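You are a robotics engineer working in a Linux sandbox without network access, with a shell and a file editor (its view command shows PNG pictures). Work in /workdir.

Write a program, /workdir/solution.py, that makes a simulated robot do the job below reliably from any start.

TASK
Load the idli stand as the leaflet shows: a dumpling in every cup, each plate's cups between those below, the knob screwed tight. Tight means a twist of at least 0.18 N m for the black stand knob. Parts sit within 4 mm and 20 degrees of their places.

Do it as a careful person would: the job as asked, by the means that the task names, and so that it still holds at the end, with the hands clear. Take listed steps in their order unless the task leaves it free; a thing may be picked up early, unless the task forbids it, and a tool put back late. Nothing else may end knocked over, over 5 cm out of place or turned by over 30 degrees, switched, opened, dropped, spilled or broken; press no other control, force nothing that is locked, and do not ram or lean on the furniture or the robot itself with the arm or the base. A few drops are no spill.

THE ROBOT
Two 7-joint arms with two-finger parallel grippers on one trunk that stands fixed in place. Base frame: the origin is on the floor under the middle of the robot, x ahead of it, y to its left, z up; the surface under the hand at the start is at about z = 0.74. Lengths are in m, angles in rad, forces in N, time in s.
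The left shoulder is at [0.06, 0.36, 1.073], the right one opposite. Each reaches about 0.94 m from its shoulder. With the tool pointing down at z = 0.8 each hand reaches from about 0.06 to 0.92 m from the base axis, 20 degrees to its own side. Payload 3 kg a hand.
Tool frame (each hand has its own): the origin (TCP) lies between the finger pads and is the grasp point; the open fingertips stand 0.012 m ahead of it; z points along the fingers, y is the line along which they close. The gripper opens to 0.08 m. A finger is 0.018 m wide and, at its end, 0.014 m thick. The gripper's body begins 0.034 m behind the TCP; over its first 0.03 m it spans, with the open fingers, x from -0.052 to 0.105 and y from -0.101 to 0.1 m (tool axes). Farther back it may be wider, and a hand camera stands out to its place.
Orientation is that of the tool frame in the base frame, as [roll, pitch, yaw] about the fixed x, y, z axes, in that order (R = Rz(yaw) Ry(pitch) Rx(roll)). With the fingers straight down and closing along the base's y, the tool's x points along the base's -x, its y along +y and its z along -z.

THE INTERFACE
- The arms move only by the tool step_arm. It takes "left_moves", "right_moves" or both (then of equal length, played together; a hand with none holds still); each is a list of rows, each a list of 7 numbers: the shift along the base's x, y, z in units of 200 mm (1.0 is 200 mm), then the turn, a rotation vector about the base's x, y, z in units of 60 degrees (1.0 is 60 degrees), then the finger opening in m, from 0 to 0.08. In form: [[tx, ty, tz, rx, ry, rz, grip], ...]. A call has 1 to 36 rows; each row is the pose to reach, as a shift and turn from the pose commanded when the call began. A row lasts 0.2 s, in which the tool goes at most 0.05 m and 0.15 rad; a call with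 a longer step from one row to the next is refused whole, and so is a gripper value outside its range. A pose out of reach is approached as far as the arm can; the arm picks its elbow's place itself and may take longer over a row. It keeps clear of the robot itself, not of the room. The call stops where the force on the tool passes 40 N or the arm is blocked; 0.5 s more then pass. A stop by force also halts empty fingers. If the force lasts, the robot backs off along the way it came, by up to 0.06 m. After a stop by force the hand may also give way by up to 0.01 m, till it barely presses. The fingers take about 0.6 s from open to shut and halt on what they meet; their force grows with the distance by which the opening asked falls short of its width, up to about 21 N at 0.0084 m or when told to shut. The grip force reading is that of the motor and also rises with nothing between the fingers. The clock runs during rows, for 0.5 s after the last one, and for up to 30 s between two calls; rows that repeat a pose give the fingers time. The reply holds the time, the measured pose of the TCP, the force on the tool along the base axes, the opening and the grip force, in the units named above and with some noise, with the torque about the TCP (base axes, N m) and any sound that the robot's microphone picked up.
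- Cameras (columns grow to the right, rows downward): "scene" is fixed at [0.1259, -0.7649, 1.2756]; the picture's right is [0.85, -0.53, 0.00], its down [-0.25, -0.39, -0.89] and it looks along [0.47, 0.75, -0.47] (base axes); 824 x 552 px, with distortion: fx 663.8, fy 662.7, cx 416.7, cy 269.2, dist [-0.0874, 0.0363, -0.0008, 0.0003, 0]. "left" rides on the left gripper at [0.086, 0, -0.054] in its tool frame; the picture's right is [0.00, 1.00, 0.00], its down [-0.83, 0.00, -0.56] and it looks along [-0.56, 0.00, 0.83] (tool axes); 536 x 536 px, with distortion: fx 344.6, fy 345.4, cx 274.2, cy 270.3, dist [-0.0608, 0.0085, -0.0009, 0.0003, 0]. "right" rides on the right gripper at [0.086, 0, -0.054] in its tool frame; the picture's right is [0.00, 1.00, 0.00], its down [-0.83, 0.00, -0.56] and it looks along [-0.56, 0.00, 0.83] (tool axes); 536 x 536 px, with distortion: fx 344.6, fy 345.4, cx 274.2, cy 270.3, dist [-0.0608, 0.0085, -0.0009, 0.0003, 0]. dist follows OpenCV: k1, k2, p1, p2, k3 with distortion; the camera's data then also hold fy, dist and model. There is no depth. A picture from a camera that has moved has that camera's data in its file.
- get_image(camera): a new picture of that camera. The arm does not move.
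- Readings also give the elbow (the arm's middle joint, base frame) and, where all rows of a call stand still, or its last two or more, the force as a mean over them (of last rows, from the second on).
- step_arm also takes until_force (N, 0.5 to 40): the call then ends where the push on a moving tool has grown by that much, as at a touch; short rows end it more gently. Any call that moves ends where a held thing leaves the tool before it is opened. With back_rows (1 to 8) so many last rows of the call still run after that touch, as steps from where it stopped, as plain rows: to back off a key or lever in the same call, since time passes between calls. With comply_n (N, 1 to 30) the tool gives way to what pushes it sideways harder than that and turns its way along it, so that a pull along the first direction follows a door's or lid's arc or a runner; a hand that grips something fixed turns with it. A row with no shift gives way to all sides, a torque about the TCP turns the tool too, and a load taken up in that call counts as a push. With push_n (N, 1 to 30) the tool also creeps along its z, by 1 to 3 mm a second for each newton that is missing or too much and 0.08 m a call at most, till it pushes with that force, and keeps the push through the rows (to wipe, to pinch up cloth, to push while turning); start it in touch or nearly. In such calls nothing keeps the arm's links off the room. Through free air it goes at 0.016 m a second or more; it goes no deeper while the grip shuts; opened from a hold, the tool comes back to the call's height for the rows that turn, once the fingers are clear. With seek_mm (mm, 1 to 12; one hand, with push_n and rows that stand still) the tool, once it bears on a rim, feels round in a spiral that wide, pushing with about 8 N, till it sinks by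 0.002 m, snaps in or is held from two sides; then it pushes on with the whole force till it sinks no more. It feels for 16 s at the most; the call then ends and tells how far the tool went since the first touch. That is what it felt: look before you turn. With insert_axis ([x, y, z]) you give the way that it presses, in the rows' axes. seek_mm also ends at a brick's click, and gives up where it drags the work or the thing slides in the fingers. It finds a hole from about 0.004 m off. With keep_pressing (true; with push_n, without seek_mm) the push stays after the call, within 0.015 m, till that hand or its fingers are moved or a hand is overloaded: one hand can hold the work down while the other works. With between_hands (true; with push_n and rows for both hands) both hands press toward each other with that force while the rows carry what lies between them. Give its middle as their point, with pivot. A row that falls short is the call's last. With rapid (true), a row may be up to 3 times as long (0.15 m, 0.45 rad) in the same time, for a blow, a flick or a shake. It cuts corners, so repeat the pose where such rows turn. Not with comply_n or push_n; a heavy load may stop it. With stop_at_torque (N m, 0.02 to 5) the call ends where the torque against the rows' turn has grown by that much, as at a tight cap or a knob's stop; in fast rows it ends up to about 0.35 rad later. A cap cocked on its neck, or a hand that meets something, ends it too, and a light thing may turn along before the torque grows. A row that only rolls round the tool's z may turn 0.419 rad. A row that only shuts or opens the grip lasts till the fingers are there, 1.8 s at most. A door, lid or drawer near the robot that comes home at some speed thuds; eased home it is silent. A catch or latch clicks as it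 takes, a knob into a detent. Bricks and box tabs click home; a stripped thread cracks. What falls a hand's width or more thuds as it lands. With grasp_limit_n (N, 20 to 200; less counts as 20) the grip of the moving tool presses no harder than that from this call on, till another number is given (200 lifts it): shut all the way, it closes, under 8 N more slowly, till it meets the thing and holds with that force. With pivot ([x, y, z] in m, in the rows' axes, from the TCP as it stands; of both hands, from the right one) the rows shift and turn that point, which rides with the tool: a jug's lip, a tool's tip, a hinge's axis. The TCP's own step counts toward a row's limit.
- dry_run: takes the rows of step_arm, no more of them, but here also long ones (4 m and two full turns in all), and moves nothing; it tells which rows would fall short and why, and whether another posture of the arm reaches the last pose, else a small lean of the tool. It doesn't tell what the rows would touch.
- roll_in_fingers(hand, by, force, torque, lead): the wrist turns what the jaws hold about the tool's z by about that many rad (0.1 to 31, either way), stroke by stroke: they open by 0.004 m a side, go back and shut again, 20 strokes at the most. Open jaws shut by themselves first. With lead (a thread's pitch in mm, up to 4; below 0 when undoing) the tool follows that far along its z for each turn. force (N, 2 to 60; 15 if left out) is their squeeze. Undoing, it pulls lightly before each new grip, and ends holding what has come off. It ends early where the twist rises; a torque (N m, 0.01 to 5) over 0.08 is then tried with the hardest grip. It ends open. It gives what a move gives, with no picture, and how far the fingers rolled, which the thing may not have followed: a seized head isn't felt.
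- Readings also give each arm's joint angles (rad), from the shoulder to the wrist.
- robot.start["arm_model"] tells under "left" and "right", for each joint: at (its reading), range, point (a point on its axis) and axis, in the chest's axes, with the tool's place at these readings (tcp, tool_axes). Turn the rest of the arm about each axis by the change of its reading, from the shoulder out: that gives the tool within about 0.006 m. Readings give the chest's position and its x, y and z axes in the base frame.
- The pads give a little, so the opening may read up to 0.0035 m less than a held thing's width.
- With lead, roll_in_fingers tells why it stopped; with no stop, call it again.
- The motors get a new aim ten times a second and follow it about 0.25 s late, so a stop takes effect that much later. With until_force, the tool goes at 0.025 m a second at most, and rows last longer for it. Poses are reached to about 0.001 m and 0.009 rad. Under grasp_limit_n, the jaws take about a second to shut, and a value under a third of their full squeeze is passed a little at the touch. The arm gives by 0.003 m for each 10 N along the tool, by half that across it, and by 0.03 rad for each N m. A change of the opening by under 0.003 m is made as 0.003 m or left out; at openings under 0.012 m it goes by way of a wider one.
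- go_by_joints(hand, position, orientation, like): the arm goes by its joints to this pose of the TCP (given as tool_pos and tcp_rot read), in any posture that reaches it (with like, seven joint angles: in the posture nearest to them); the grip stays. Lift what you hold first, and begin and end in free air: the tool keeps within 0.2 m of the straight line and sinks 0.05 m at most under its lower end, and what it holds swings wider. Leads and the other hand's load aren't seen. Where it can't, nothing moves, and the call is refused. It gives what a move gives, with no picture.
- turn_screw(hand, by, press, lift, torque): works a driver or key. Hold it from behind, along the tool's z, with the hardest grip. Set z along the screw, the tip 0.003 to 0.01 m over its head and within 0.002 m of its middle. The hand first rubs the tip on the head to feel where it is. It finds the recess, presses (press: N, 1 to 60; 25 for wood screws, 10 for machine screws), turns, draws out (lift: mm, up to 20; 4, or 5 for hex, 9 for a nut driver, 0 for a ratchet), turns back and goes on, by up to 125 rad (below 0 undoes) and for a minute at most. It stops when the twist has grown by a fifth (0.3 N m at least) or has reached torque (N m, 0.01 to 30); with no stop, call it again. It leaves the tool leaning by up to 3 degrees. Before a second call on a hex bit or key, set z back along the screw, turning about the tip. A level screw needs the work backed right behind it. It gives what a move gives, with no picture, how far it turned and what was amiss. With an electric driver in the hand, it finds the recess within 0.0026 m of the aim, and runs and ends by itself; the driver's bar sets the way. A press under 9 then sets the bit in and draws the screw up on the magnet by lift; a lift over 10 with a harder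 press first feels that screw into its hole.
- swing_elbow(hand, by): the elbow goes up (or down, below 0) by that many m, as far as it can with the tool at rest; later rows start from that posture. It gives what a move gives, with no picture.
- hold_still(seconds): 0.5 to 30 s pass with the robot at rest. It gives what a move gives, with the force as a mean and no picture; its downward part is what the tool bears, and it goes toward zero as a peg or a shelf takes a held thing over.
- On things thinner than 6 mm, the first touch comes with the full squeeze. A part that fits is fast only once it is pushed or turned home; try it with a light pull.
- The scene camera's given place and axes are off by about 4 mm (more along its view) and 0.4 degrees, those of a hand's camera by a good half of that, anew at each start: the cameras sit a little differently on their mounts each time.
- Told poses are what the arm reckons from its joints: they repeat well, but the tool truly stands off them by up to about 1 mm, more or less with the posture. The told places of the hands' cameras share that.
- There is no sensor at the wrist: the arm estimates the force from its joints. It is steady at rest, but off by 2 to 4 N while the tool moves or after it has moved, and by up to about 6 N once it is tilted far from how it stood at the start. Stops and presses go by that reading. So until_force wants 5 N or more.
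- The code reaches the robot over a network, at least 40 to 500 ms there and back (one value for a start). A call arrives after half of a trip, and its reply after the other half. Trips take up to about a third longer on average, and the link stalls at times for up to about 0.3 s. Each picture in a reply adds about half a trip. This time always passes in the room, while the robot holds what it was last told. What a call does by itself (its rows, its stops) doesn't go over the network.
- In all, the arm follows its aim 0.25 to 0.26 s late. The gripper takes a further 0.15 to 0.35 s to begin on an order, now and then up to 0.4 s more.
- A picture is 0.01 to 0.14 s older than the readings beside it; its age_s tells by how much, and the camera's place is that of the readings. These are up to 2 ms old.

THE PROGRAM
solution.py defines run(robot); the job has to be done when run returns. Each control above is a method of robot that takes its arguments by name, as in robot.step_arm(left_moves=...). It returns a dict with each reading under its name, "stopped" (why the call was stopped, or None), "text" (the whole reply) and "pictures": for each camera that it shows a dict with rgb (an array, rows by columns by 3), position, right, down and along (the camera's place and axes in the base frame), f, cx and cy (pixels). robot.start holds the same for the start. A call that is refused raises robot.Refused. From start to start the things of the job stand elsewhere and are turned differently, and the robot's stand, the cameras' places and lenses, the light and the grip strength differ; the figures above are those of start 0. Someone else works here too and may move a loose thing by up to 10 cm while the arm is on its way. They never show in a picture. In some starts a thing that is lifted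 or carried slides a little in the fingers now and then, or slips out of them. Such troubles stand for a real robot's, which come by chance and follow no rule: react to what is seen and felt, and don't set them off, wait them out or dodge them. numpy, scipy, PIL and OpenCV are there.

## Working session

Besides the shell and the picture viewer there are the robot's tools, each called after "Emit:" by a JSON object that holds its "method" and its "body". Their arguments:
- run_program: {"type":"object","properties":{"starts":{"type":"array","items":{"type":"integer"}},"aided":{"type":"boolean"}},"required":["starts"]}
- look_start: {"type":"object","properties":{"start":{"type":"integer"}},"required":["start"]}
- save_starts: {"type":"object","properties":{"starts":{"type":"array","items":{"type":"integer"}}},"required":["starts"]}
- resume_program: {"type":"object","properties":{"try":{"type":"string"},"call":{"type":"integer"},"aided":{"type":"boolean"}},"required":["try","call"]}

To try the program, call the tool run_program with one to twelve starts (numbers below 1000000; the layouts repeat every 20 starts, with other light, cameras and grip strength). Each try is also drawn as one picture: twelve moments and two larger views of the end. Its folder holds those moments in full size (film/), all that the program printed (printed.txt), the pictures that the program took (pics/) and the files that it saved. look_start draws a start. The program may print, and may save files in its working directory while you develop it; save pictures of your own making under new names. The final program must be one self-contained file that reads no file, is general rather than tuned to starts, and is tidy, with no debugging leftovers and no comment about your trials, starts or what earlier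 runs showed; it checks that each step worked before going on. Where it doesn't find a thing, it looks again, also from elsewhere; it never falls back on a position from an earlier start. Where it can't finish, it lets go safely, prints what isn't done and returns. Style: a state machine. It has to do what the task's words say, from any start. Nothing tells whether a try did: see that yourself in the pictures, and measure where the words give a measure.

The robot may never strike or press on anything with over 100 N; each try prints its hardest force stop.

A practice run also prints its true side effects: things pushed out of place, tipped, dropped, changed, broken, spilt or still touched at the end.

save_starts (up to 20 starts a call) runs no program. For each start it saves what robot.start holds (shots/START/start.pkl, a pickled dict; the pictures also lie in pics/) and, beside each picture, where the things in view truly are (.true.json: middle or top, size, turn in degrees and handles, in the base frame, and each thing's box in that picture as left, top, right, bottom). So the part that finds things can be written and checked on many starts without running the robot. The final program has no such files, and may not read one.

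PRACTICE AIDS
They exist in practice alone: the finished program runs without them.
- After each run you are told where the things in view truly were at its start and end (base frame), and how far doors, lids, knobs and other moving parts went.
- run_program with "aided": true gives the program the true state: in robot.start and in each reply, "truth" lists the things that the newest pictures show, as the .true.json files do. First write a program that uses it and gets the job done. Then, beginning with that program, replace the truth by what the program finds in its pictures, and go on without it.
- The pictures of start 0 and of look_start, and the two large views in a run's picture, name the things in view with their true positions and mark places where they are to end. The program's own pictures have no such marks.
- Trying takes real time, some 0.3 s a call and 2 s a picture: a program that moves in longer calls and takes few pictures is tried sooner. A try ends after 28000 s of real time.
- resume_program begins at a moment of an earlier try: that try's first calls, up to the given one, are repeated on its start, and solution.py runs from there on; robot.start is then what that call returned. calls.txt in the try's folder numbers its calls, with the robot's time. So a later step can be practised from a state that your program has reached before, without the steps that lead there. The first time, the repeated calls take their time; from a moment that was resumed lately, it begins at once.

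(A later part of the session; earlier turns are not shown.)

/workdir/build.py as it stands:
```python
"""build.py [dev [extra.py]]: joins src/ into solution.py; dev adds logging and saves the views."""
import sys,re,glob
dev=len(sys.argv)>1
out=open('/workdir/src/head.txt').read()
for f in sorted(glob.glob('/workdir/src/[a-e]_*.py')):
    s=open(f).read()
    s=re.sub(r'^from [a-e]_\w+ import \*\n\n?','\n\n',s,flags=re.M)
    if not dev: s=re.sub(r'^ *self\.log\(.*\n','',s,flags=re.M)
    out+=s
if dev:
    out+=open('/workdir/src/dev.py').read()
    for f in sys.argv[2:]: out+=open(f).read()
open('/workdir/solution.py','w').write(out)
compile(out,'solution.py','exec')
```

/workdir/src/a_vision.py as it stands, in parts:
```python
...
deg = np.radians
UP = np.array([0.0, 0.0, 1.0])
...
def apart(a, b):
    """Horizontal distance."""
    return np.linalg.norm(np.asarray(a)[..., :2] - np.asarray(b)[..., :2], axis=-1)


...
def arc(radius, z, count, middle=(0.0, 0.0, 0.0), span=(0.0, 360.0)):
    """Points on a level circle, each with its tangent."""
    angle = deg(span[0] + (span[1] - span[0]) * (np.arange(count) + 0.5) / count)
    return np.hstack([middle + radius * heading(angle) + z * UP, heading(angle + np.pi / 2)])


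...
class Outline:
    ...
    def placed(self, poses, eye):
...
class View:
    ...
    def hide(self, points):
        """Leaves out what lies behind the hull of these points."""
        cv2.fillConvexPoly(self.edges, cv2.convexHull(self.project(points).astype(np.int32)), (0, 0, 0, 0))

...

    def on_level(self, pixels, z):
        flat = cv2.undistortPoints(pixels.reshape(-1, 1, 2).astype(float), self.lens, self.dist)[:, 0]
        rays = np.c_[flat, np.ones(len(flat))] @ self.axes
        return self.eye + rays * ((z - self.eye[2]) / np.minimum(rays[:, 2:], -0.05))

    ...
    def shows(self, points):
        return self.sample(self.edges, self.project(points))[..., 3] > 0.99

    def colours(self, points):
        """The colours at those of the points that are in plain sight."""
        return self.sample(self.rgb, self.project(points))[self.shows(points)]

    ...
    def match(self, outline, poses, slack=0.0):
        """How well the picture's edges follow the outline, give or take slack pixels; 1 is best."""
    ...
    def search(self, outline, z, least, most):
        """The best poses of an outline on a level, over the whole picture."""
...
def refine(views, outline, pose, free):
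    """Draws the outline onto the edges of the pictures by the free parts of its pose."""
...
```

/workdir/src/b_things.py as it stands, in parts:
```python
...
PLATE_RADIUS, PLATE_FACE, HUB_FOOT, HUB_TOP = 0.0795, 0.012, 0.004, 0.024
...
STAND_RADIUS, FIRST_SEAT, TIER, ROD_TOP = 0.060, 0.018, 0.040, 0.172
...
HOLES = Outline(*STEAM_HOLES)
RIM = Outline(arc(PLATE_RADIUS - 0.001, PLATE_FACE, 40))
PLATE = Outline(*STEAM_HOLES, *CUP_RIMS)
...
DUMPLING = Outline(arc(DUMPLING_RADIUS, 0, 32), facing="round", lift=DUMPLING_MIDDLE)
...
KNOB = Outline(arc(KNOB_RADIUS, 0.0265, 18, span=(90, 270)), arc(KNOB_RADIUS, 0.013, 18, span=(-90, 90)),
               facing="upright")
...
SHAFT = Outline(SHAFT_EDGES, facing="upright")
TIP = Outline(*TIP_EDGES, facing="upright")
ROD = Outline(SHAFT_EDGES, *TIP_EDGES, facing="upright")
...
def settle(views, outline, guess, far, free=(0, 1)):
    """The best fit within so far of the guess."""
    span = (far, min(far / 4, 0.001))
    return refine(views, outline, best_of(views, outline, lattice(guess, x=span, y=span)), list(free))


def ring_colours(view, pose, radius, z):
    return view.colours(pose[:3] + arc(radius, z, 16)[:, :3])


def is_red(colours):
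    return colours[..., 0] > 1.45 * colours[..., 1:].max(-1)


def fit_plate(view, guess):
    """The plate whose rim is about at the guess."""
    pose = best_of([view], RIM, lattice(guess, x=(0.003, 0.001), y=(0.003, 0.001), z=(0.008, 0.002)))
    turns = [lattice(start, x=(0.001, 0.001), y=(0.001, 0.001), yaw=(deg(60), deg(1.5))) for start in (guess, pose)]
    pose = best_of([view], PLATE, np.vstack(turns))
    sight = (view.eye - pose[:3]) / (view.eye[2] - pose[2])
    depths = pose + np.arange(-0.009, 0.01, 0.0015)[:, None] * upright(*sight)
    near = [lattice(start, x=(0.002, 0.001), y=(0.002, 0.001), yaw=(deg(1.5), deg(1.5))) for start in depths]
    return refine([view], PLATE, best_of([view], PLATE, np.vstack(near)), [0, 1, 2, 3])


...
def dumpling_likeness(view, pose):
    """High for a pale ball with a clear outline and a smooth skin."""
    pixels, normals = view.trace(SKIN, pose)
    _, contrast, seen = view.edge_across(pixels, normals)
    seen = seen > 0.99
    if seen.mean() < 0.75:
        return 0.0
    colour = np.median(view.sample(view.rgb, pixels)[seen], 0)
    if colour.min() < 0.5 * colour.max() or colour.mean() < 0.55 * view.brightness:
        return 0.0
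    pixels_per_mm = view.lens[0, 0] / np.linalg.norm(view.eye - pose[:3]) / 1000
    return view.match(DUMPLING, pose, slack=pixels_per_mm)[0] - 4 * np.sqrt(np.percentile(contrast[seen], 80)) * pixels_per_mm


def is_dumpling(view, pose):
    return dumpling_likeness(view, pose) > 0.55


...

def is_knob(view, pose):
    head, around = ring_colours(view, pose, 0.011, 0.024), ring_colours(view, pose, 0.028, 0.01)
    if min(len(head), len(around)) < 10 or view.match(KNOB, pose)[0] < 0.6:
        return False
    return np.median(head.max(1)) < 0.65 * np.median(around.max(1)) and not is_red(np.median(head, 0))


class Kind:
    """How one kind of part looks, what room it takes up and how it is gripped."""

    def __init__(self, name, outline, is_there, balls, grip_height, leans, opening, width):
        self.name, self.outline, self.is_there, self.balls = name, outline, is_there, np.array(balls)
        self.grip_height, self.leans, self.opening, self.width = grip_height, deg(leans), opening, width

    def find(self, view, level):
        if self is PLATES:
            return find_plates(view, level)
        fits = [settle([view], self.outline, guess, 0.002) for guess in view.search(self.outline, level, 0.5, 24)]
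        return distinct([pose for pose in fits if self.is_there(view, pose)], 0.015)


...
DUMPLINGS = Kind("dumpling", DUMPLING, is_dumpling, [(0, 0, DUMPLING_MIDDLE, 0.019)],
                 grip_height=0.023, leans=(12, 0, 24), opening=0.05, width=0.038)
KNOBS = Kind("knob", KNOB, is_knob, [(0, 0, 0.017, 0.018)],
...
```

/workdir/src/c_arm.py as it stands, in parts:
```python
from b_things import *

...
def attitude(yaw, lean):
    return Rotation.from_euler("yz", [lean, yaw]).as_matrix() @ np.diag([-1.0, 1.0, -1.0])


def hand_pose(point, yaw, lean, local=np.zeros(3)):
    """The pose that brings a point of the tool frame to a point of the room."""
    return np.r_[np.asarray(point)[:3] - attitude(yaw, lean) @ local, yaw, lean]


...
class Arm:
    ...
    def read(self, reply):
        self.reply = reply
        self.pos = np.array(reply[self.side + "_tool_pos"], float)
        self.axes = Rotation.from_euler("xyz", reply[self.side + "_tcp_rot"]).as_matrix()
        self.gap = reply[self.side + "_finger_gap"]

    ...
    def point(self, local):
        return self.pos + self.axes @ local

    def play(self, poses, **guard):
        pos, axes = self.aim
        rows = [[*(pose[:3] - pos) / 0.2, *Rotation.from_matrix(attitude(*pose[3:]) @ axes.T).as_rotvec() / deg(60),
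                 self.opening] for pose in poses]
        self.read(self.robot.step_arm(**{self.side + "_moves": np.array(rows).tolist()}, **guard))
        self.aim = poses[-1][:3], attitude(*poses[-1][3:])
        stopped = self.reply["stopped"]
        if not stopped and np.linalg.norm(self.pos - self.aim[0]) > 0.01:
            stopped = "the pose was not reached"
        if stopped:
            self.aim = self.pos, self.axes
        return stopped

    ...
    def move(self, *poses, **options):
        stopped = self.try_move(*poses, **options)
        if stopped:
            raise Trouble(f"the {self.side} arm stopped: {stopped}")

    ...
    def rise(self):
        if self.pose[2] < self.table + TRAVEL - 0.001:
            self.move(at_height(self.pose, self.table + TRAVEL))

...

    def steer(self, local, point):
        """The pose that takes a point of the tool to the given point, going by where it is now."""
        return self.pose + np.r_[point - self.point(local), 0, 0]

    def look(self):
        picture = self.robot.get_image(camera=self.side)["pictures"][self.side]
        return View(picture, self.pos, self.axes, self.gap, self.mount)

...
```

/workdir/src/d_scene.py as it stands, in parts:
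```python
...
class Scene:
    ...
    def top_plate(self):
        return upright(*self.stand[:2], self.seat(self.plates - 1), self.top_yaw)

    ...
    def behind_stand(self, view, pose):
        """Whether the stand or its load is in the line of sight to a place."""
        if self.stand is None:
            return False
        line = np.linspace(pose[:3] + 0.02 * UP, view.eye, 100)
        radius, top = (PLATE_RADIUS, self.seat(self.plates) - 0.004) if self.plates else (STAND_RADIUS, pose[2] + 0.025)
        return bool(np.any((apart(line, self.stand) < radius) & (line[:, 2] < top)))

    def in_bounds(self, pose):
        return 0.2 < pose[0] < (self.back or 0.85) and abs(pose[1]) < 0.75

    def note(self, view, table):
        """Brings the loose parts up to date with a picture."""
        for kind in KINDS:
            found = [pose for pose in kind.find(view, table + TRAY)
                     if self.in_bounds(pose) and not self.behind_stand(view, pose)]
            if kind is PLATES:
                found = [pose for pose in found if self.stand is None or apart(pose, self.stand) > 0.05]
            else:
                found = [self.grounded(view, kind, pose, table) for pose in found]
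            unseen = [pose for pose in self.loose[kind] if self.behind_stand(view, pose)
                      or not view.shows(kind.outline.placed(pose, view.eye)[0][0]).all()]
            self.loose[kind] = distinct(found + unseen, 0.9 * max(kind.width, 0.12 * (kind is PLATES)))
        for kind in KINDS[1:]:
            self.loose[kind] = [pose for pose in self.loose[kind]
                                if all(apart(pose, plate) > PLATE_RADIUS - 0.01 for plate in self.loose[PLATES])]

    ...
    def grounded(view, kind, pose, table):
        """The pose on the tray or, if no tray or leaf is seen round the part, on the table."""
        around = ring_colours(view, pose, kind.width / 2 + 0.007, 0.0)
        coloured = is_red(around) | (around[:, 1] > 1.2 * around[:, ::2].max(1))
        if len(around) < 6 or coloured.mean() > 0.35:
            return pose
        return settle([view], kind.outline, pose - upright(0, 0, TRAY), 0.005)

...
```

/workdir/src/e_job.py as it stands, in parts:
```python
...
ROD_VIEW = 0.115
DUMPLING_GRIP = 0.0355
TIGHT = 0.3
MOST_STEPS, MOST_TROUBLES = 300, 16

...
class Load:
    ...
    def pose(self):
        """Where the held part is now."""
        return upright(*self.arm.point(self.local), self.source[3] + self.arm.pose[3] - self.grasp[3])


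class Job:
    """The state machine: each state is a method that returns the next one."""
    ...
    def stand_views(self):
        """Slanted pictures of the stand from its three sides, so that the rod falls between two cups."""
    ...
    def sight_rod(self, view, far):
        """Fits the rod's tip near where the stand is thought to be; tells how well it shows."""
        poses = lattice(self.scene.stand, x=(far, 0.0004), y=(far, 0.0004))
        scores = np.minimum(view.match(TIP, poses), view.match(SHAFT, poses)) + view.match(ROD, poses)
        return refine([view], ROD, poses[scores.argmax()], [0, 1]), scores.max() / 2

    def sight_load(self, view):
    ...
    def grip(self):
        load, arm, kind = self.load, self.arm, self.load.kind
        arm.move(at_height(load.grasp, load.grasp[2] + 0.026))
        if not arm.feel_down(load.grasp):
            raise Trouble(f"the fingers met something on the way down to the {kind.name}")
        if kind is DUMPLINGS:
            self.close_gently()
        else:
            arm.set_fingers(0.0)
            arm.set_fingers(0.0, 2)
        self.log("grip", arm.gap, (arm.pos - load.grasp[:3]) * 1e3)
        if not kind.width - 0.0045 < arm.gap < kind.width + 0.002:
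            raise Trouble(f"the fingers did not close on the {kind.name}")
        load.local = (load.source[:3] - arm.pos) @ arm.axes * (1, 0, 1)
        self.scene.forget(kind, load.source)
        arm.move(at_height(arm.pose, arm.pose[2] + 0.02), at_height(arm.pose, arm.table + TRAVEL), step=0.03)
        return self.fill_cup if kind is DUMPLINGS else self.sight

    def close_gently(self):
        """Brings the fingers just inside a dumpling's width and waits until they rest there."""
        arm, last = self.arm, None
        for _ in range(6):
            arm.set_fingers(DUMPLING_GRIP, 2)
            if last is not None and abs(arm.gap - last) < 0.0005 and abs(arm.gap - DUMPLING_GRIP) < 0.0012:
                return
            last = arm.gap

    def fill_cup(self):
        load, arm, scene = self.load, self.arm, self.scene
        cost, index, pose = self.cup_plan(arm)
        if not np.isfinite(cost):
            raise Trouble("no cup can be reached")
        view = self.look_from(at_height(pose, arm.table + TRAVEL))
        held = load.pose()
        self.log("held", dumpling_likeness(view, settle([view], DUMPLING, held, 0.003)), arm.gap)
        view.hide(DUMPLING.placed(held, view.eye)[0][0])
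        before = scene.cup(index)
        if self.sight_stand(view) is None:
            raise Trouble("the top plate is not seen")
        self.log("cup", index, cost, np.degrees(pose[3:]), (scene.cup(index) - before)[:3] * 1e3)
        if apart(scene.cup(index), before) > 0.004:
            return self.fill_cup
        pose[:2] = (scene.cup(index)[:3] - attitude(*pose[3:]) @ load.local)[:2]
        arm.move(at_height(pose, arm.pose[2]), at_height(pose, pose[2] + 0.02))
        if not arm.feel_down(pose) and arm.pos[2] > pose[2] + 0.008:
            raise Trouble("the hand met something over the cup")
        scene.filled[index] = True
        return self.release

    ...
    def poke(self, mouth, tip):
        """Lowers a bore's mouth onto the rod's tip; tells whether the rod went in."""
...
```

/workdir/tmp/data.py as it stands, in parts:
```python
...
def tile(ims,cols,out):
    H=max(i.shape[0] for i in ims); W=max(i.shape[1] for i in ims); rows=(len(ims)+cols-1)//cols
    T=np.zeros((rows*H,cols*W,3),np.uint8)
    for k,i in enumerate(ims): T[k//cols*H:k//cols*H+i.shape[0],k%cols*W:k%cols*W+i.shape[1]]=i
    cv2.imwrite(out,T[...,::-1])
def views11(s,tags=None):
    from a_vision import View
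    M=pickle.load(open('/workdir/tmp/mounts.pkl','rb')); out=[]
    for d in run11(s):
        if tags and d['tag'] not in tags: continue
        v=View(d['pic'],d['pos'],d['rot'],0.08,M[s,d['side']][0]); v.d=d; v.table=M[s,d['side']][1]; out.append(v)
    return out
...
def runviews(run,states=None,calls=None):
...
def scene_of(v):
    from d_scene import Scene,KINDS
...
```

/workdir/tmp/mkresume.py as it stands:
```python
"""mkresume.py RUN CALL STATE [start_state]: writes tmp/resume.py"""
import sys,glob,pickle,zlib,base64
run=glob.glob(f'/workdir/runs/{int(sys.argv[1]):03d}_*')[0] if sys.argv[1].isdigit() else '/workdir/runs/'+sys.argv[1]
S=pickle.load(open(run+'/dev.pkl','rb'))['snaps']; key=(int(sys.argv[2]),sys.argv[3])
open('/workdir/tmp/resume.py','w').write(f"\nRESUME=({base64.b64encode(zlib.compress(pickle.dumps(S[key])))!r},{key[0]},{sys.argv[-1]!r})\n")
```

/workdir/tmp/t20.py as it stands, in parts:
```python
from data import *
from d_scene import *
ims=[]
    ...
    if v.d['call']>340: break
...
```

View /workdir/tmp/m.png

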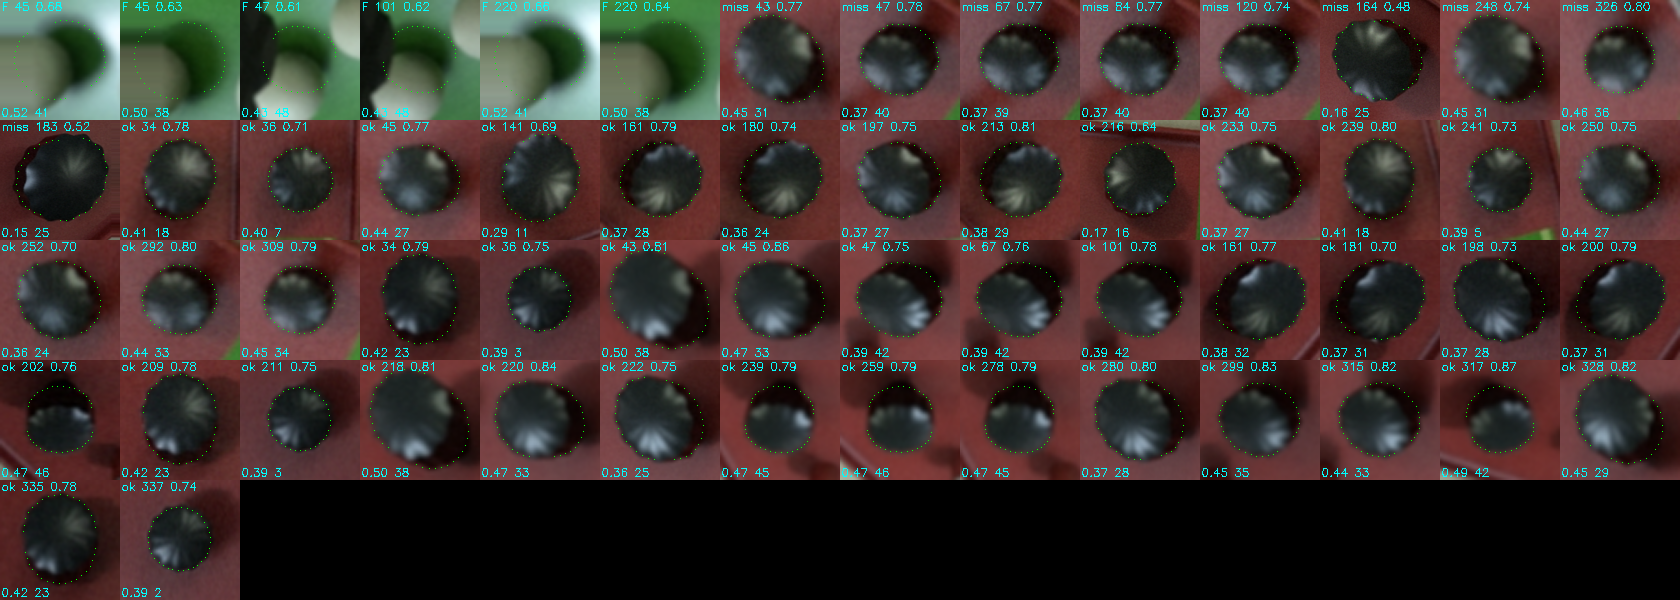

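```bash
cd /workdir && cat > tmp/ed.py <<'E'
def sub(f,a,b):
    s=open(f).read(); assert s.count(a)==1,(f,s.count(a),a); open(f,'w').write(s.replace(a,b))
def between(f,a,b,new):
    s=open(f).read(); i=s.index(a); j=s.index(b,i); open(f,'w').write(s[:i]+new+s[j:])
A,B,C,D,E,DEV=['/workdir/src/'+n+'.py' for n in('a_vision','b_things','c_arm','d_scene','e_job','dev')]
E
PYTHONPATH=tmp python - <<'X'
from ed import *
sub(A,'''    def on_level(self''','''    def pixels_per_mm(self, pose):
        return self.lens[0, 0] / np.linalg.norm(self.eye - pose[:3]) / 1000

    def on_level(self''')
sub(B,'''def fit_plate(''','''def is_green(colours):
    return colours[..., 1] > 1.25 * colours[..., ::2].max(-1)


def fit_plate(''')
between(B,'    pixels_per_mm = view','def is_dumpling','''    scale = view.pixels_per_mm(pose)
    return view.match(DUMPLING, pose, slack=scale)[0] - 4 * scale * np.sqrt(np.percentile(contrast[seen], 80))


''')
between(B,'def is_knob','class Kind','''def is_knob(view, pose):
    head, around = ring_colours(view, pose, 0.011, 0.024), ring_colours(view, pose, 0.028, 0.01)
    if min(len(head), len(around)) < 10 or view.match(KNOB, pose, slack=0.6 * view.pixels_per_mm(pose))[0] < 0.66:
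        return False
    grey = np.mean(is_red(head + 10) | is_green(head + 10)) < 0.2
    return grey and np.percentile(head.max(1), 20) < 0.65 * np.median(around.max(1)) and not is_dumpling(view, pose)


''')
sub(B,"view.search(self.outline, level, 0.5, 24)","view.search(self.outline, level, 0.42, 24)")
sub(D,"is_red(around) | (around[:, 1] > 1.2 * around[:, ::2].max(1))","is_red(around) | is_green(around)")
sub(D,'''            unseen = [pose for pose in self.loose[kind] if self.behind_stand(view, pose)
                      or not view.shows(kind.outline.placed(pose, view.eye)[0][0]).all()]
''','''            unseen = [pose for pose in self.loose[kind] if not self.in_plain_sight(view, kind, pose)]
''')
sub(D,'''    def in_bounds(''','''    def in_plain_sight(self, view, kind, pose):
        steep = apart(view.eye, pose) < 0.75 * (view.eye[2] - pose[2])
        return steep and not self.behind_stand(view, pose) and view.shows(kind.outline.placed(pose, view.eye)[0][0]).all()

    def in_bounds(''')
sub(C,'''    def play(self, poses, **guard):
        pos, axes = self.aim
        rows = [[*(pose[:3] - pos) / 0.2, *Rotation.from_matrix(attitude(*pose[3:]) @ axes.T).as_rotvec() / deg(60),
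                 self.opening] for pose in poses]
''','''    def play(self, poses, openings=None, **guard):
        pos, axes = self.aim
        rows = [[*(pose[:3] - pos) / 0.2, *Rotation.from_matrix(attitude(*pose[3:]) @ axes.T).as_rotvec() / deg(60),
                 opening] for pose, opening in zip(poses, openings or [self.opening] * len(poses))]
''')
sub(C,'''    def steer(''','''    def close_softly(self, opening):
        """Closes on a soft thing.

        Jaws that are held off the asked opening squeeze hard, so the order is
        eased by a millimetre while they are on their way: too little for them
        to follow. The hand stirs, as rows at rest would wait for the jaws.
        """
        first = self.gap - round(self.gap - opening, 3)
        self.opening = first + 0.0011
        self.play([self.pose + np.r_[0.0005 * UP, 0, 0], self.pose] * 3, [first] * 2 + [self.opening] * 4)

    def steer(''')
sub(E,"DUMPLING_GRIP = 0.0355","DUMPLING_GRIP = 0.034")
between(E,"    def close_gently","    def fill_cup","")
sub(E,"self.close_gently()","arm.close_softly(DUMPLING_GRIP)")
sub(E,'''self.log("grip", arm.gap,''','''self.log("grip", kind.name, arm.gap, arm.opening, arm.reply[arm.side + "_gripper_force"],''')
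sub(B,"opening=0.05, width=0.038","opening=0.05, width=0.037")
sub(E,'''        scores = np.minimum(view.match(TIP, poses), view.match(SHAFT, poses)) + view.match(ROD, poses)
        return refine([view], ROD, poses[scores.argmax()], [0, 1]), scores.max() / 2
''','''        scores = (view.match(TIP, poses) + view.match(ROD, poses)) / 2 - (apart(poses, self.scene.stand) / 0.007) ** 2
        return refine([view], ROD, poses[scores.argmax()], [0, 1]), scores.max()
''')
sub(E,"MOST_STEPS, MOST_TROUBLES = 300, 16","MOST_STEPS, MOST_TROUBLES = 220, 14")
X
cd tmp; cat > t21.py <<'E'
from data import *
from e_job import *
import types
for run in sys.argv[1:]:
  for v in runviews(run,states=['sight']):
    s=scene_of(v); L=v.d['scene']['load']; j=types.SimpleNamespace(scene=s)
    if L['kind']=='plate':
        v.hide(v.d['pos']+v.d['rot']@L['local']+arc(PLATE_RADIUS+0.002,PLATE_FACE,48)[:,:3])
    else: s.stand[:2]=fit_plate(v,s.top_plate())[:2]
    r,sc=Job.sight_rod(j,v,0.004); print(run,v.d['call'],L['kind'],((r-s.stand)[:2]*1e3).round(1),(r[:2]*1e3).round(1),round(sc,2))
E
python t21.py 014_start0 014_start3; python t20.py
```

```text
014_start0 57 plate [-0.9 -0.9] [538.5  59.6] 0.56
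014_start0 131 spacer [ 0.7 -0.3] [539.1  59. ] 0.65
014_start0 151 plate [ 0.8 -0.6] [538.9  59.5] 0.61
014_start0 223 spacer [-0.3  0.5] [539.1  59.9] 0.7
014_start0 261 plate [-1.3 -0.8] [538.8  57.5] 0.27
014_start0 351 spacer [0.1 0.1] [538.7  59.8] 0.62
014_start0 389 plate [ 0.4 -0.7] [539.9  59.1] 0.58
014_start0 457 knob [0.7 1. ] [538.9  60.2] 0.5
014_start3 57 plate [-1.3 -1.8] [535.8  19.4] 0.55
014_start3 131 spacer [0.7 0.1] [537.5  18.6] 0.62
014_start3 151 plate [ 1.6 -0.7] [536.9  18.3] 0.69
014_start3 268 spacer [-0.2  1. ] [536.7  19.8] 0.63
014_start3 289 plate [-1.9 -0.1] [535.4  18.5] 0.34
014_start3 401 spacer [-0.5 -0.3] [533.1  18.3] 0.64
014_start3 420 plate [-0.1 -0.4] [535.2  17.8] 0.55
```

View /workdir/tmp/m.png

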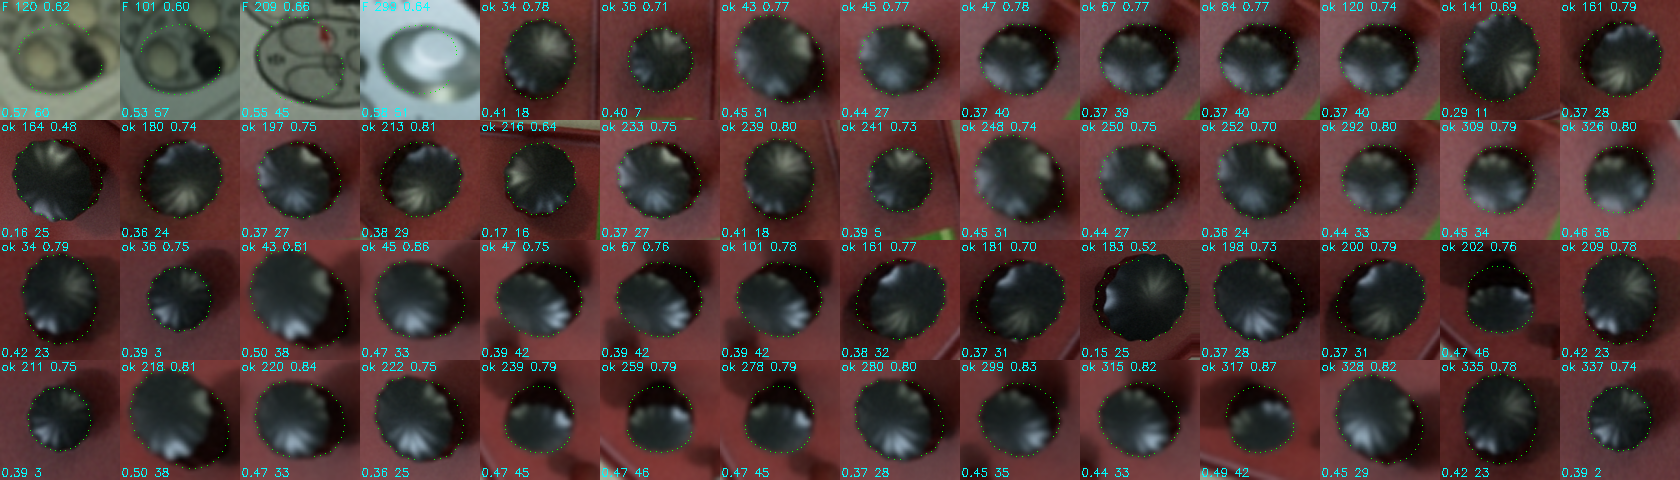

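```bash
cd /workdir/tmp; cat > t22.py <<'E'
from data import *
from e_job import *
import types
for run in sys.argv[1:]:
  rows=[]
  for v in runviews(run,states=['sight','inspect','fill_cup']):
    s=scene_of(v); L=v.d['scene']['load']; j=types.SimpleNamespace(scene=s)
    if not s.plates or v.d['call']>460: continue
    if v.d['state']=='sight':
        if L['kind']=='plate': v.hide(v.d['pos']+v.d['rot']@L['local']+arc(PLATE_RADIUS+0.002,PLATE_FACE,48)[:,:3])
        p=settle([v],PLATE,s.top_plate(),0.004,free=(0,1,3)); h=settle([v],RIM,s.top_plate(),0.004)
        r,sc=Job.sight_rod(j,v,0.004); print(run,v.d['call'],v.d['side'],L['kind'],'rod',(r[:2]*1e3).round(1),round(sc,2),'plate',(p[:2]*1e3).round(1),v.match(PLATE,p).round(2),'rim',(h[:2]*1e3).round(1),v.match(RIM,h).round(2))
    else:
        p=fit_plate(v,s.top_plate()); q=p.copy(); q[:3]+=(v.eye-p[:3])*(s.top_plate()[2]-p[2])/(v.eye[2]-p[2]); h=refine([v],HOLES,q,[0,1,3]); h3=refine([v],HOLES,p,[0,1,2,3])
        rows.append([v.d['side']=='left',*p[:2],*q[:2],*h[:2],h3[2]-q[2]])
  R=np.array(rows,float)
  for side in (1,0): X=R[R[:,0]==side,1:]*1e3; print('left' if side else 'right',len(X),X.mean(0).round(1),X.std(0).round(2))
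E
python t22.py 014_start0 014_start3
```

```text
014_start0 131 right spacer rod [539.1  59. ] 0.65 plate [538.3  59.4] [0.83] rim [539.1  58.3] [0.82]
014_start0 151 right plate rod [538.9  59.5] 0.61 plate [538.1  60.1] [0.29] rim [539.5  58.9] [0.58]
014_start0 223 right spacer rod [539.1  59.9] 0.68 plate [539.5  59.2] [0.87] rim [540.2  59.4] [0.85]
014_start0 261 left plate rod [538.8  57.5] 0.27 plate [539.4  57.6] [0.34] rim [539.8  56.2] [0.7]
014_start0 351 left spacer rod [538.7  59.8] 0.6 plate [538.5  59.6] [0.87] rim [539.   57.3] [0.87]
014_start0 389 right plate rod [539.9  59.1] 0.58 plate [539.4  59.2] [0.55] rim [539.2  59.6] [0.89]
014_start0 457 right knob rod [538.6  60. ] 0.5 plate [538.2  59.3] [0.83] rim [538.9  59.8] [0.88]
left 16 [538.8  59.6 538.6  59.8 538.7  59.8  -0.7] [0.76 0.54 0.72 0.49 0.73 0.49 0.5 ]
right 17 [ 5.397e+02  5.930e+01  5.396e+02  5.930e+01  5.396e+02  5.920e+01
 -5.000e-01] [0.71 0.85 0.85 1.22 0.95 1.02 1.73]
014_start3 131 right spacer rod [537.5  18.6] 0.55 plate [536.5  18.7] [0.87] rim [536.   19.3] [0.87]
014_start3 151 right plate rod [536.9  18.3] 0.69 plate [535.9  18.9] [0.3] rim [534.3  21.4] [0.6]
014_start3 268 left spacer rod [536.7  19.8] 0.56 plate [536.9  18.7] [0.85] rim [537.1  19.9] [0.93]
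014_start3 289 left plate rod [535.4  18.5] 0.34 plate [536.   18.3] [0.41] rim [536.2  16.9] [0.75]
014_start3 401 right spacer rod [533.1  18.3] 0.6 plate [533.6  18.7] [0.84] rim [533.5  20.4] [0.91]
014_start3 420 right plate rod [535.2  17.8] 0.55 plate [534.8  18.3] [0.53] rim [533.3  20.4] [0.85]
left 19 [536.4  18.7 536.4  18.8 536.4  18.8  -0.8] [0.89 0.53 0.88 0.48 0.88 0.48 0.38]
right 21 [535.6  18.2 535.6  18.1 535.6  18.1  -0.7] [0.81 0.58 0.83 0.52 0.86 0.54 0.74]
```

```bash
cd /workdir; python tmp/mkresume.py 014_start0 457 screw exp && cat > tmp/x1.py <<'E'
def exp(self):
    load,arm,scene=self.load,self.arm,self.scene; R=self.robot
    def txt(r): self.log(' | '.join(l for l in r['text'].splitlines() if not l.startswith(('left','chest','right_joint a','right_elbow'))))
    tip=scene.stand[:3]+ROD_TOP*UP; mouth=load.local; self.log(mouth,tip)
    arm.look()
    arm.move(hand_pose(np.r_[tip[:2],arm.point(mouth)[2]],load.end_yaw,0,mouth))
    self.poke(mouth,tip); txt(arm.reply); arm.look()
    for k in range(4):
        r=R.roll_in_fingers(hand=arm.side,by=15.0,force=15,torque=0.3,lead=1.0); arm.read(r); arm.aim=arm.pos,arm.axes; txt(r); arm.look()
    arm.opening=0.06; arm.rise()
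    for v in self.stand_views(): break
Job.exp=exp
E
python build.py dev tmp/x1.py tmp/resume.py
```

```text
(no output)
```

Emit:
{"method": "resume_program", "body": {"try": "014_start0", "call": 457}}

```text
start 0: the program ran to its end; ended at 1044 s after 18 calls; force stops 0; side effects: none; picture: runs/020_start0/film.png
truly, at the start (base frame, m): idli stand middle [0.54, 0.061, 0.826], turned -84.0 degrees; idli plate middle [0.47, 0.426, 0.756], turned -90.0 degrees; rice dumpling middle [0.522, 0.299, 0.761], turned -90.0 degrees; rice dumpling middle [0.597, 0.299, 0.761], turned -40.0 degrees; rice dumpling middle [0.672, 0.299, 0.761], turned 10.0 degrees; steel spacer middle [0.432, 0.297, 0.754], turned -90.0 degrees; idli plate middle [0.47, -0.286, 0.756], turned -75.0 degrees; rice dumpling middle [0.522, -0.159, 0.761], turned -70.0 degrees; rice dumpling middle [0.597, -0.159, 0.761], turned -20.0 degrees; rice dumpling middle [0.672, -0.159, 0.761], turned 30.0 degrees; steel spacer middle [0.432, -0.157, 0.754], turned -90.0 degrees; idli plate middle [0.644, 0.426, 0.756], turned -60.0 degrees; rice dumpling middle [0.522, 0.229, 0.761], turned -50.0 degrees; rice dumpling middle [0.597, 0.229, 0.761], turned 0.0 degrees; rice dumpling middle [0.672, 0.229, 0.761], turned 50.0 degrees; steel spacer middle [0.437, 0.146, 0.75], turned 112.0 degrees
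truly, at the end (base frame, m): idli stand middle [0.538, 0.059, 0.826], turned -167.0 degrees; idli plate middle [0.538, 0.059, 0.77], turned -173.0 degrees; rice dumpling middle [0.543, 0.014, 0.857], turned 168.0 degrees; rice dumpling middle [0.495, 0.081, 0.857], turned 147.0 degrees; rice dumpling middle [0.576, 0.086, 0.857], turned 18.0 degrees; idli plate middle [0.538, 0.058, 0.81], turned -114.0 degrees; rice dumpling middle [0.582, 0.045, 0.897], turned -134.0 degrees; rice dumpling middle [0.529, 0.102, 0.897], turned -77.0 degrees; rice dumpling middle [0.507, 0.031, 0.897], turned 22.0 degrees; idli plate middle [0.538, 0.059, 0.85], turned 180.0 degrees; rice dumpling middle [0.548, 0.012, 0.777], turned -111.0 degrees; rice dumpling middle [0.492, 0.077, 0.777], turned -104.0 degrees; rice dumpling middle [0.577, 0.089, 0.777], turned -151.0 degrees; steel spacer middle [0.538, 0.059, 0.792], turned 20.0 degrees; idli plate middle [0.538, 0.059, 0.89], turned -114.0 degrees; rice dumpling middle [0.583, 0.041, 0.817], turned 42.0 degrees
```

```bash
cd /workdir; cat runs/$(ls runs | tail -1)/log.txt | cut -c1-900; cd tmp; python - <<'E'
from data import *
tile([v.picture['rgb'] for v in runviews(20)],4,'m.png')
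E
```

```text
 457 [0 0 0.0275] [0.539 0.0602 0.912]
 462   ! exp step_arm stopped in row 3 (right hand): the force on the tool changed by as much as was asked; the commanded pose now lies on the row's line, as far along as the tool got []
 463   ! exp step_arm stopped in row 2 (right hand): the force on the tool changed by as much as was asked; the commanded pose now lies on the row's line, as far along as the tool got []
 463 poke [-0.762 -0.0346 3.3] [-0.0236 -0.481 -3.2] stopped in row 2 (right hand): the force on the tool changed by as much as was asked; the commanded pose now lies on the row's line, as far along as the tool got [-0.4, -3.1, 0.8]
 463 t: 808.6 | right_tool_pos: [0.5393, 0.0601, 0.9364] | right_tcp_rot: [-3.141, 0.0, -2.445] | right_contact_force: [-0.4, -3.1, 0.8] | right_moment: [0.46, 0.12, -0.02] | right_finger_gap: 0.0328 | right_gripper_force: 21.1 | right joints allow a turn about the tool's z of: [2.094, -4.189] | stopped in row 2 (right hand): the force on the tool changed by as much as was asked; the commanded pose now lies on the row's line, as far along as the tool got
 465 t: 869.7 | right_tool_pos: [0.5394, 0.0602, 0.9346] | right_tcp_rot: [-3.13, 0.002, -1.744] | right_contact_force: [3.0, -1.4, 0.1] | right_mean force: [3.03, -1.48, 0.14] | right_moment: [0.35, 0.38, -0.07] | right_finger_gap: 0.0508 | right_gripper_force: 0.0 | fingers rolled: 14.992 | strokes: 7
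 467 t: 925.0 | right_tool_pos: [0.5402, 0.0609, 0.9328] | right_tcp_rot: [3.133, 0.003, 2.098] | right_contact_force: [0.5, -0.9, 0.9] | right_mean force: [0.37, -1.44, 0.98] | right_moment: [0.31, 0.11, -0.26] | right_finger_gap: 0.0508 | right_gripper_force: 0.1 | fingers rolled: 14.992 | strokes: 6
 469   ! exp roll_in_fingers it turns too hard, or the strokes slip, at about 0.25 N m []
 469 t: 973.5 | right_tool_pos: [0.5401, 0.0593, 0.9311] | right_tcp_rot: [-3.138, 0.01, -2.721] | right_contact_force: [0.7, -2.9, 1.3] | right_mean force: [0.71, -2.75, 1.27] | right_moment: [0.5, 0.3, -0.24] | right_finger_gap: 0.0505 | right_gripper_force: 0.0 | fingers rolled: 7.697 | strokes: 5 | stopped: it turns too hard, or the strokes slip, at about 0.25 N m
 471 t: 1040.1 | right_tool_pos: [0.5386, 0.0579, 0.9297] | right_tcp_rot: [3.133, 0.007, 1.991] | right_contact_force: [0.1, -0.9, -0.5] | right_mean force: [0.25, -1.25, -0.88] | right_moment: [0.41, 0.0, -0.27] | right_finger_gap: 0.0508 | right_gripper_force: 0.0 | fingers rolled: 14.155 | strokes: 8
cpu 1
```

View /workdir/tmp/m.png

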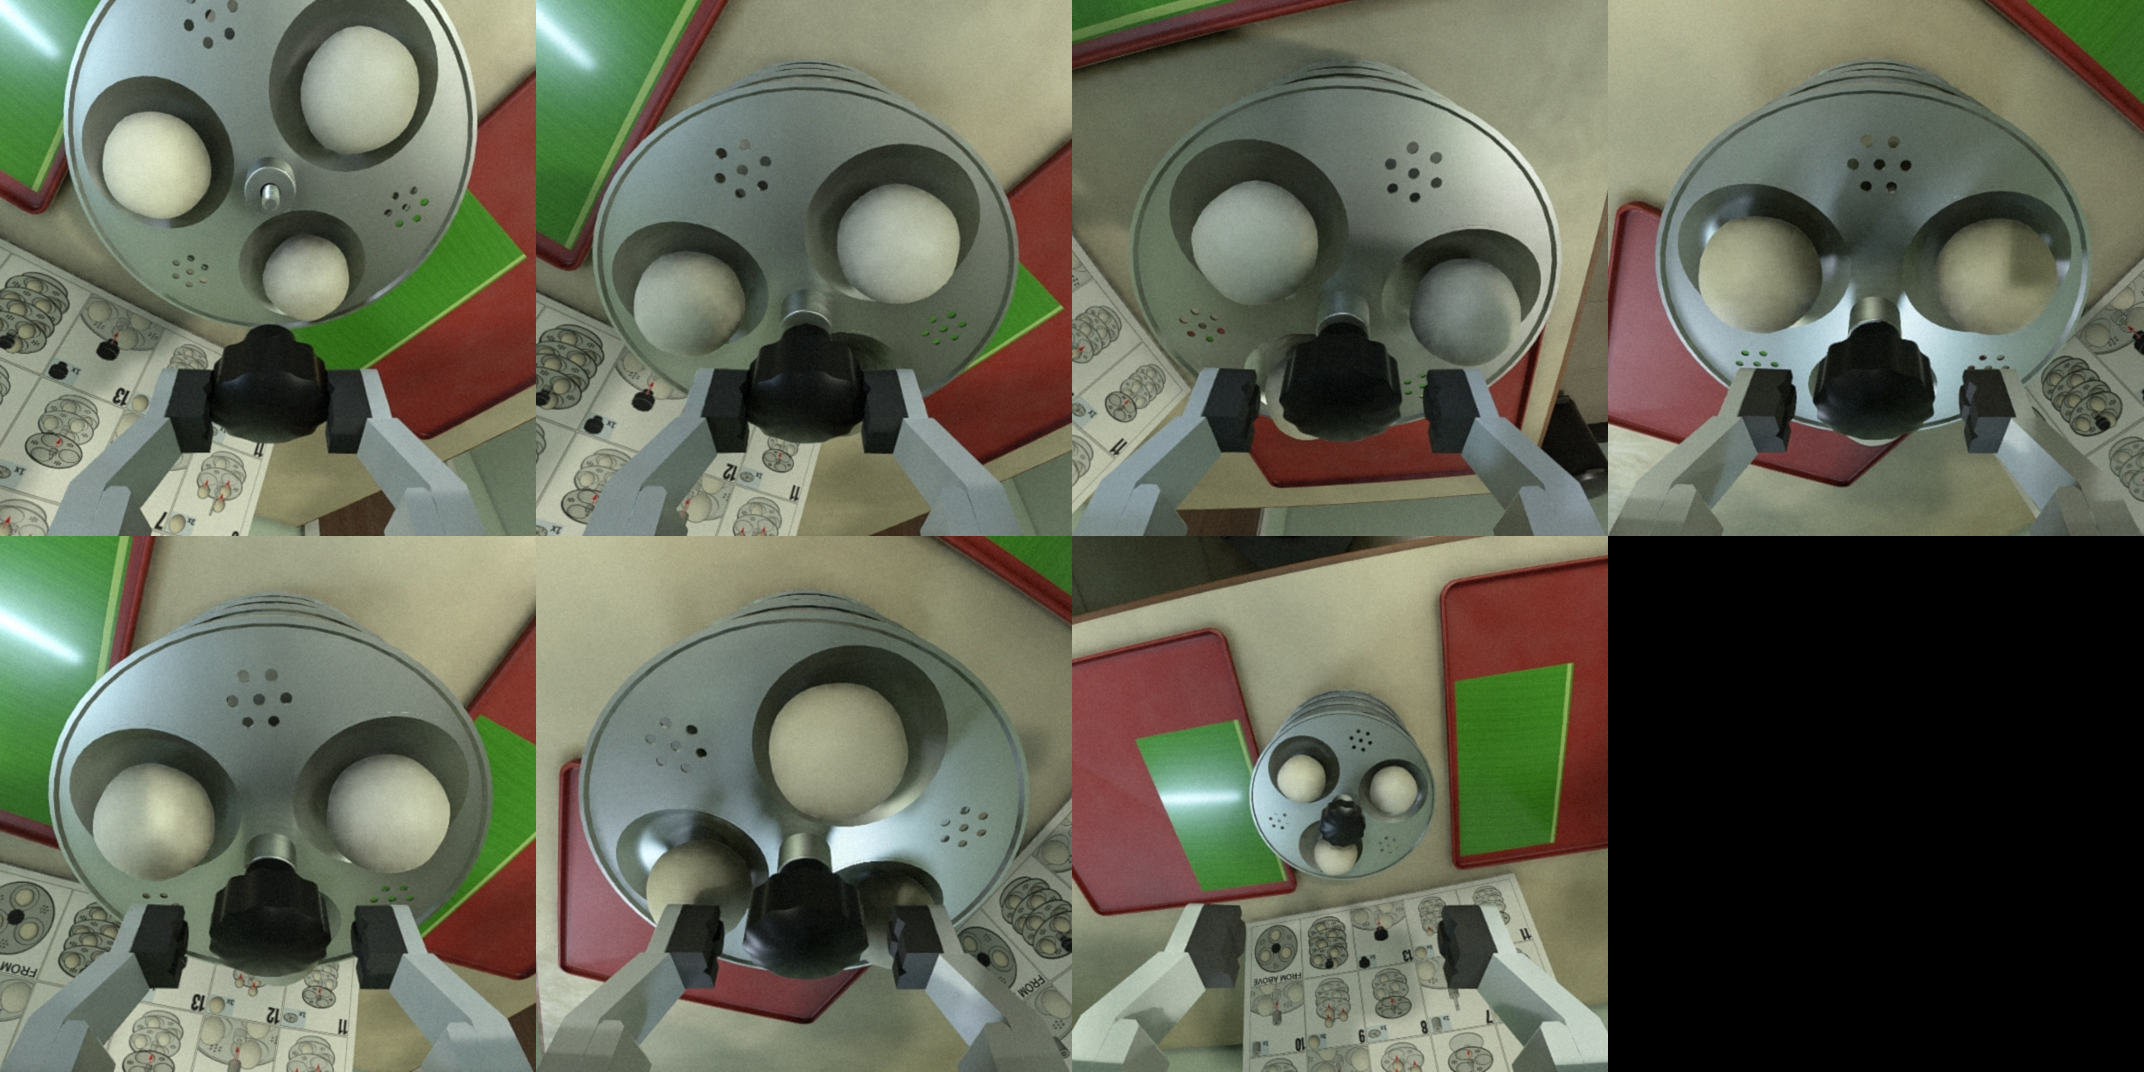

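```bash
cd /workdir; cat > tmp/x1.py <<'E'
def exp(self):
    load,arm,scene=self.load,self.arm,self.scene; R=self.robot
    def txt(r): return ' | '.join(l.replace('right_','') for l in r['text'].splitlines() if not l.startswith(('left','chest','right_joint a','right_elbow','right_mean')))
    def truth(full=False):
        r=R.get_image(camera=arm.side); T=r.get('truth',[])
        if full: self.log([t for t in T if 'knob' in t['name']],[t['name'] for t in T])
        self.log('   truth',*[(t['name'][-5:],t['centre'],t.get('turn',t.get('yaw_deg',t.get('yaw')))) for t in T if 'knob' in t['name'] or 'stand' in t['name'] or ('plate' in t['name'] and t['centre'][2]>0.88)])
    tip=scene.stand[:3]+ROD_TOP*UP; mouth=load.local
    arm.move(hand_pose(np.r_[tip[:2],arm.point(mouth)[2]],load.end_yaw,0,mouth))
    self.poke(mouth,tip); truth(True)
    for k in range(8):
        r=R.roll_in_fingers(hand=arm.side,by=6.0,force=15,torque=0.08,lead=1.0); arm.read(r); arm.aim=arm.pos,arm.axes; self.log(txt(r)); truth()
    truth(True)
Job.exp=exp
E
python build.py dev tmp/x1.py tmp/resume.py
```

```text
(no output)
```

Emit:
{"method": "resume_program", "body": {"try": "014_start0", "call": 457, "aided": true}}

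```text
start 0: the program ran to its end; ended at 1030 s after 23 calls; force stops 0; side effects: none; picture: runs/021_start0/film.png
truly, at the start (base frame, m): idli stand middle [0.54, 0.061, 0.826], turned -84.0 degrees; idli plate middle [0.47, 0.426, 0.756], turned -90.0 degrees; rice dumpling middle [0.522, 0.299, 0.761], turned -90.0 degrees; rice dumpling middle [0.597, 0.299, 0.761], turned -40.0 degrees; rice dumpling middle [0.672, 0.299, 0.761], turned 10.0 degrees; steel spacer middle [0.432, 0.297, 0.754], turned -90.0 degrees; idli plate middle [0.47, -0.286, 0.756], turned -75.0 degrees; rice dumpling middle [0.522, -0.159, 0.761], turned -70.0 degrees; rice dumpling middle [0.597, -0.159, 0.761], turned -20.0 degrees; rice dumpling middle [0.672, -0.159, 0.761], turned 30.0 degrees; steel spacer middle [0.432, -0.157, 0.754], turned -90.0 degrees; idli plate middle [0.644, 0.426, 0.756], turned -60.0 degrees; rice dumpling middle [0.522, 0.229, 0.761], turned -50.0 degrees; rice dumpling middle [0.597, 0.229, 0.761], turned 0.0 degrees; rice dumpling middle [0.672, 0.229, 0.761], turned 50.0 degrees; steel spacer middle [0.437, 0.146, 0.75], turned 112.0 degrees
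truly, at the end (base frame, m): idli stand middle [0.541, 0.06, 0.826], turned -85.0 degrees; idli plate middle [0.54, 0.06, 0.77], turned -91.0 degrees; rice dumpling middle [0.582, 0.055, 0.857], turned -115.0 degrees; rice dumpling middle [0.513, 0.024, 0.857], turned -136.0 degrees; rice dumpling middle [0.524, 0.1, 0.857], turned 94.0 degrees; idli plate middle [0.541, 0.06, 0.81], turned -32.0 degrees; rice dumpling middle [0.563, 0.098, 0.897], turned -57.0 degrees; rice dumpling middle [0.497, 0.062, 0.897], turned -1.0 degrees; rice dumpling middle [0.56, 0.022, 0.897], turned 98.0 degrees; idli plate middle [0.54, 0.06, 0.85], turned -98.0 degrees; rice dumpling middle [0.583, 0.058, 0.777], turned -51.0 degrees; rice dumpling middle [0.518, 0.021, 0.777], turned -46.0 degrees; rice dumpling middle [0.518, 0.097, 0.777], turned -90.0 degrees; idli plate middle [0.54, 0.059, 0.89], turned -32.0 degrees; rice dumpling middle [0.564, 0.097, 0.817], turned 114.0 degrees; rice dumpling middle [0.561, 0.021, 0.817], turned 29.0 degrees
```

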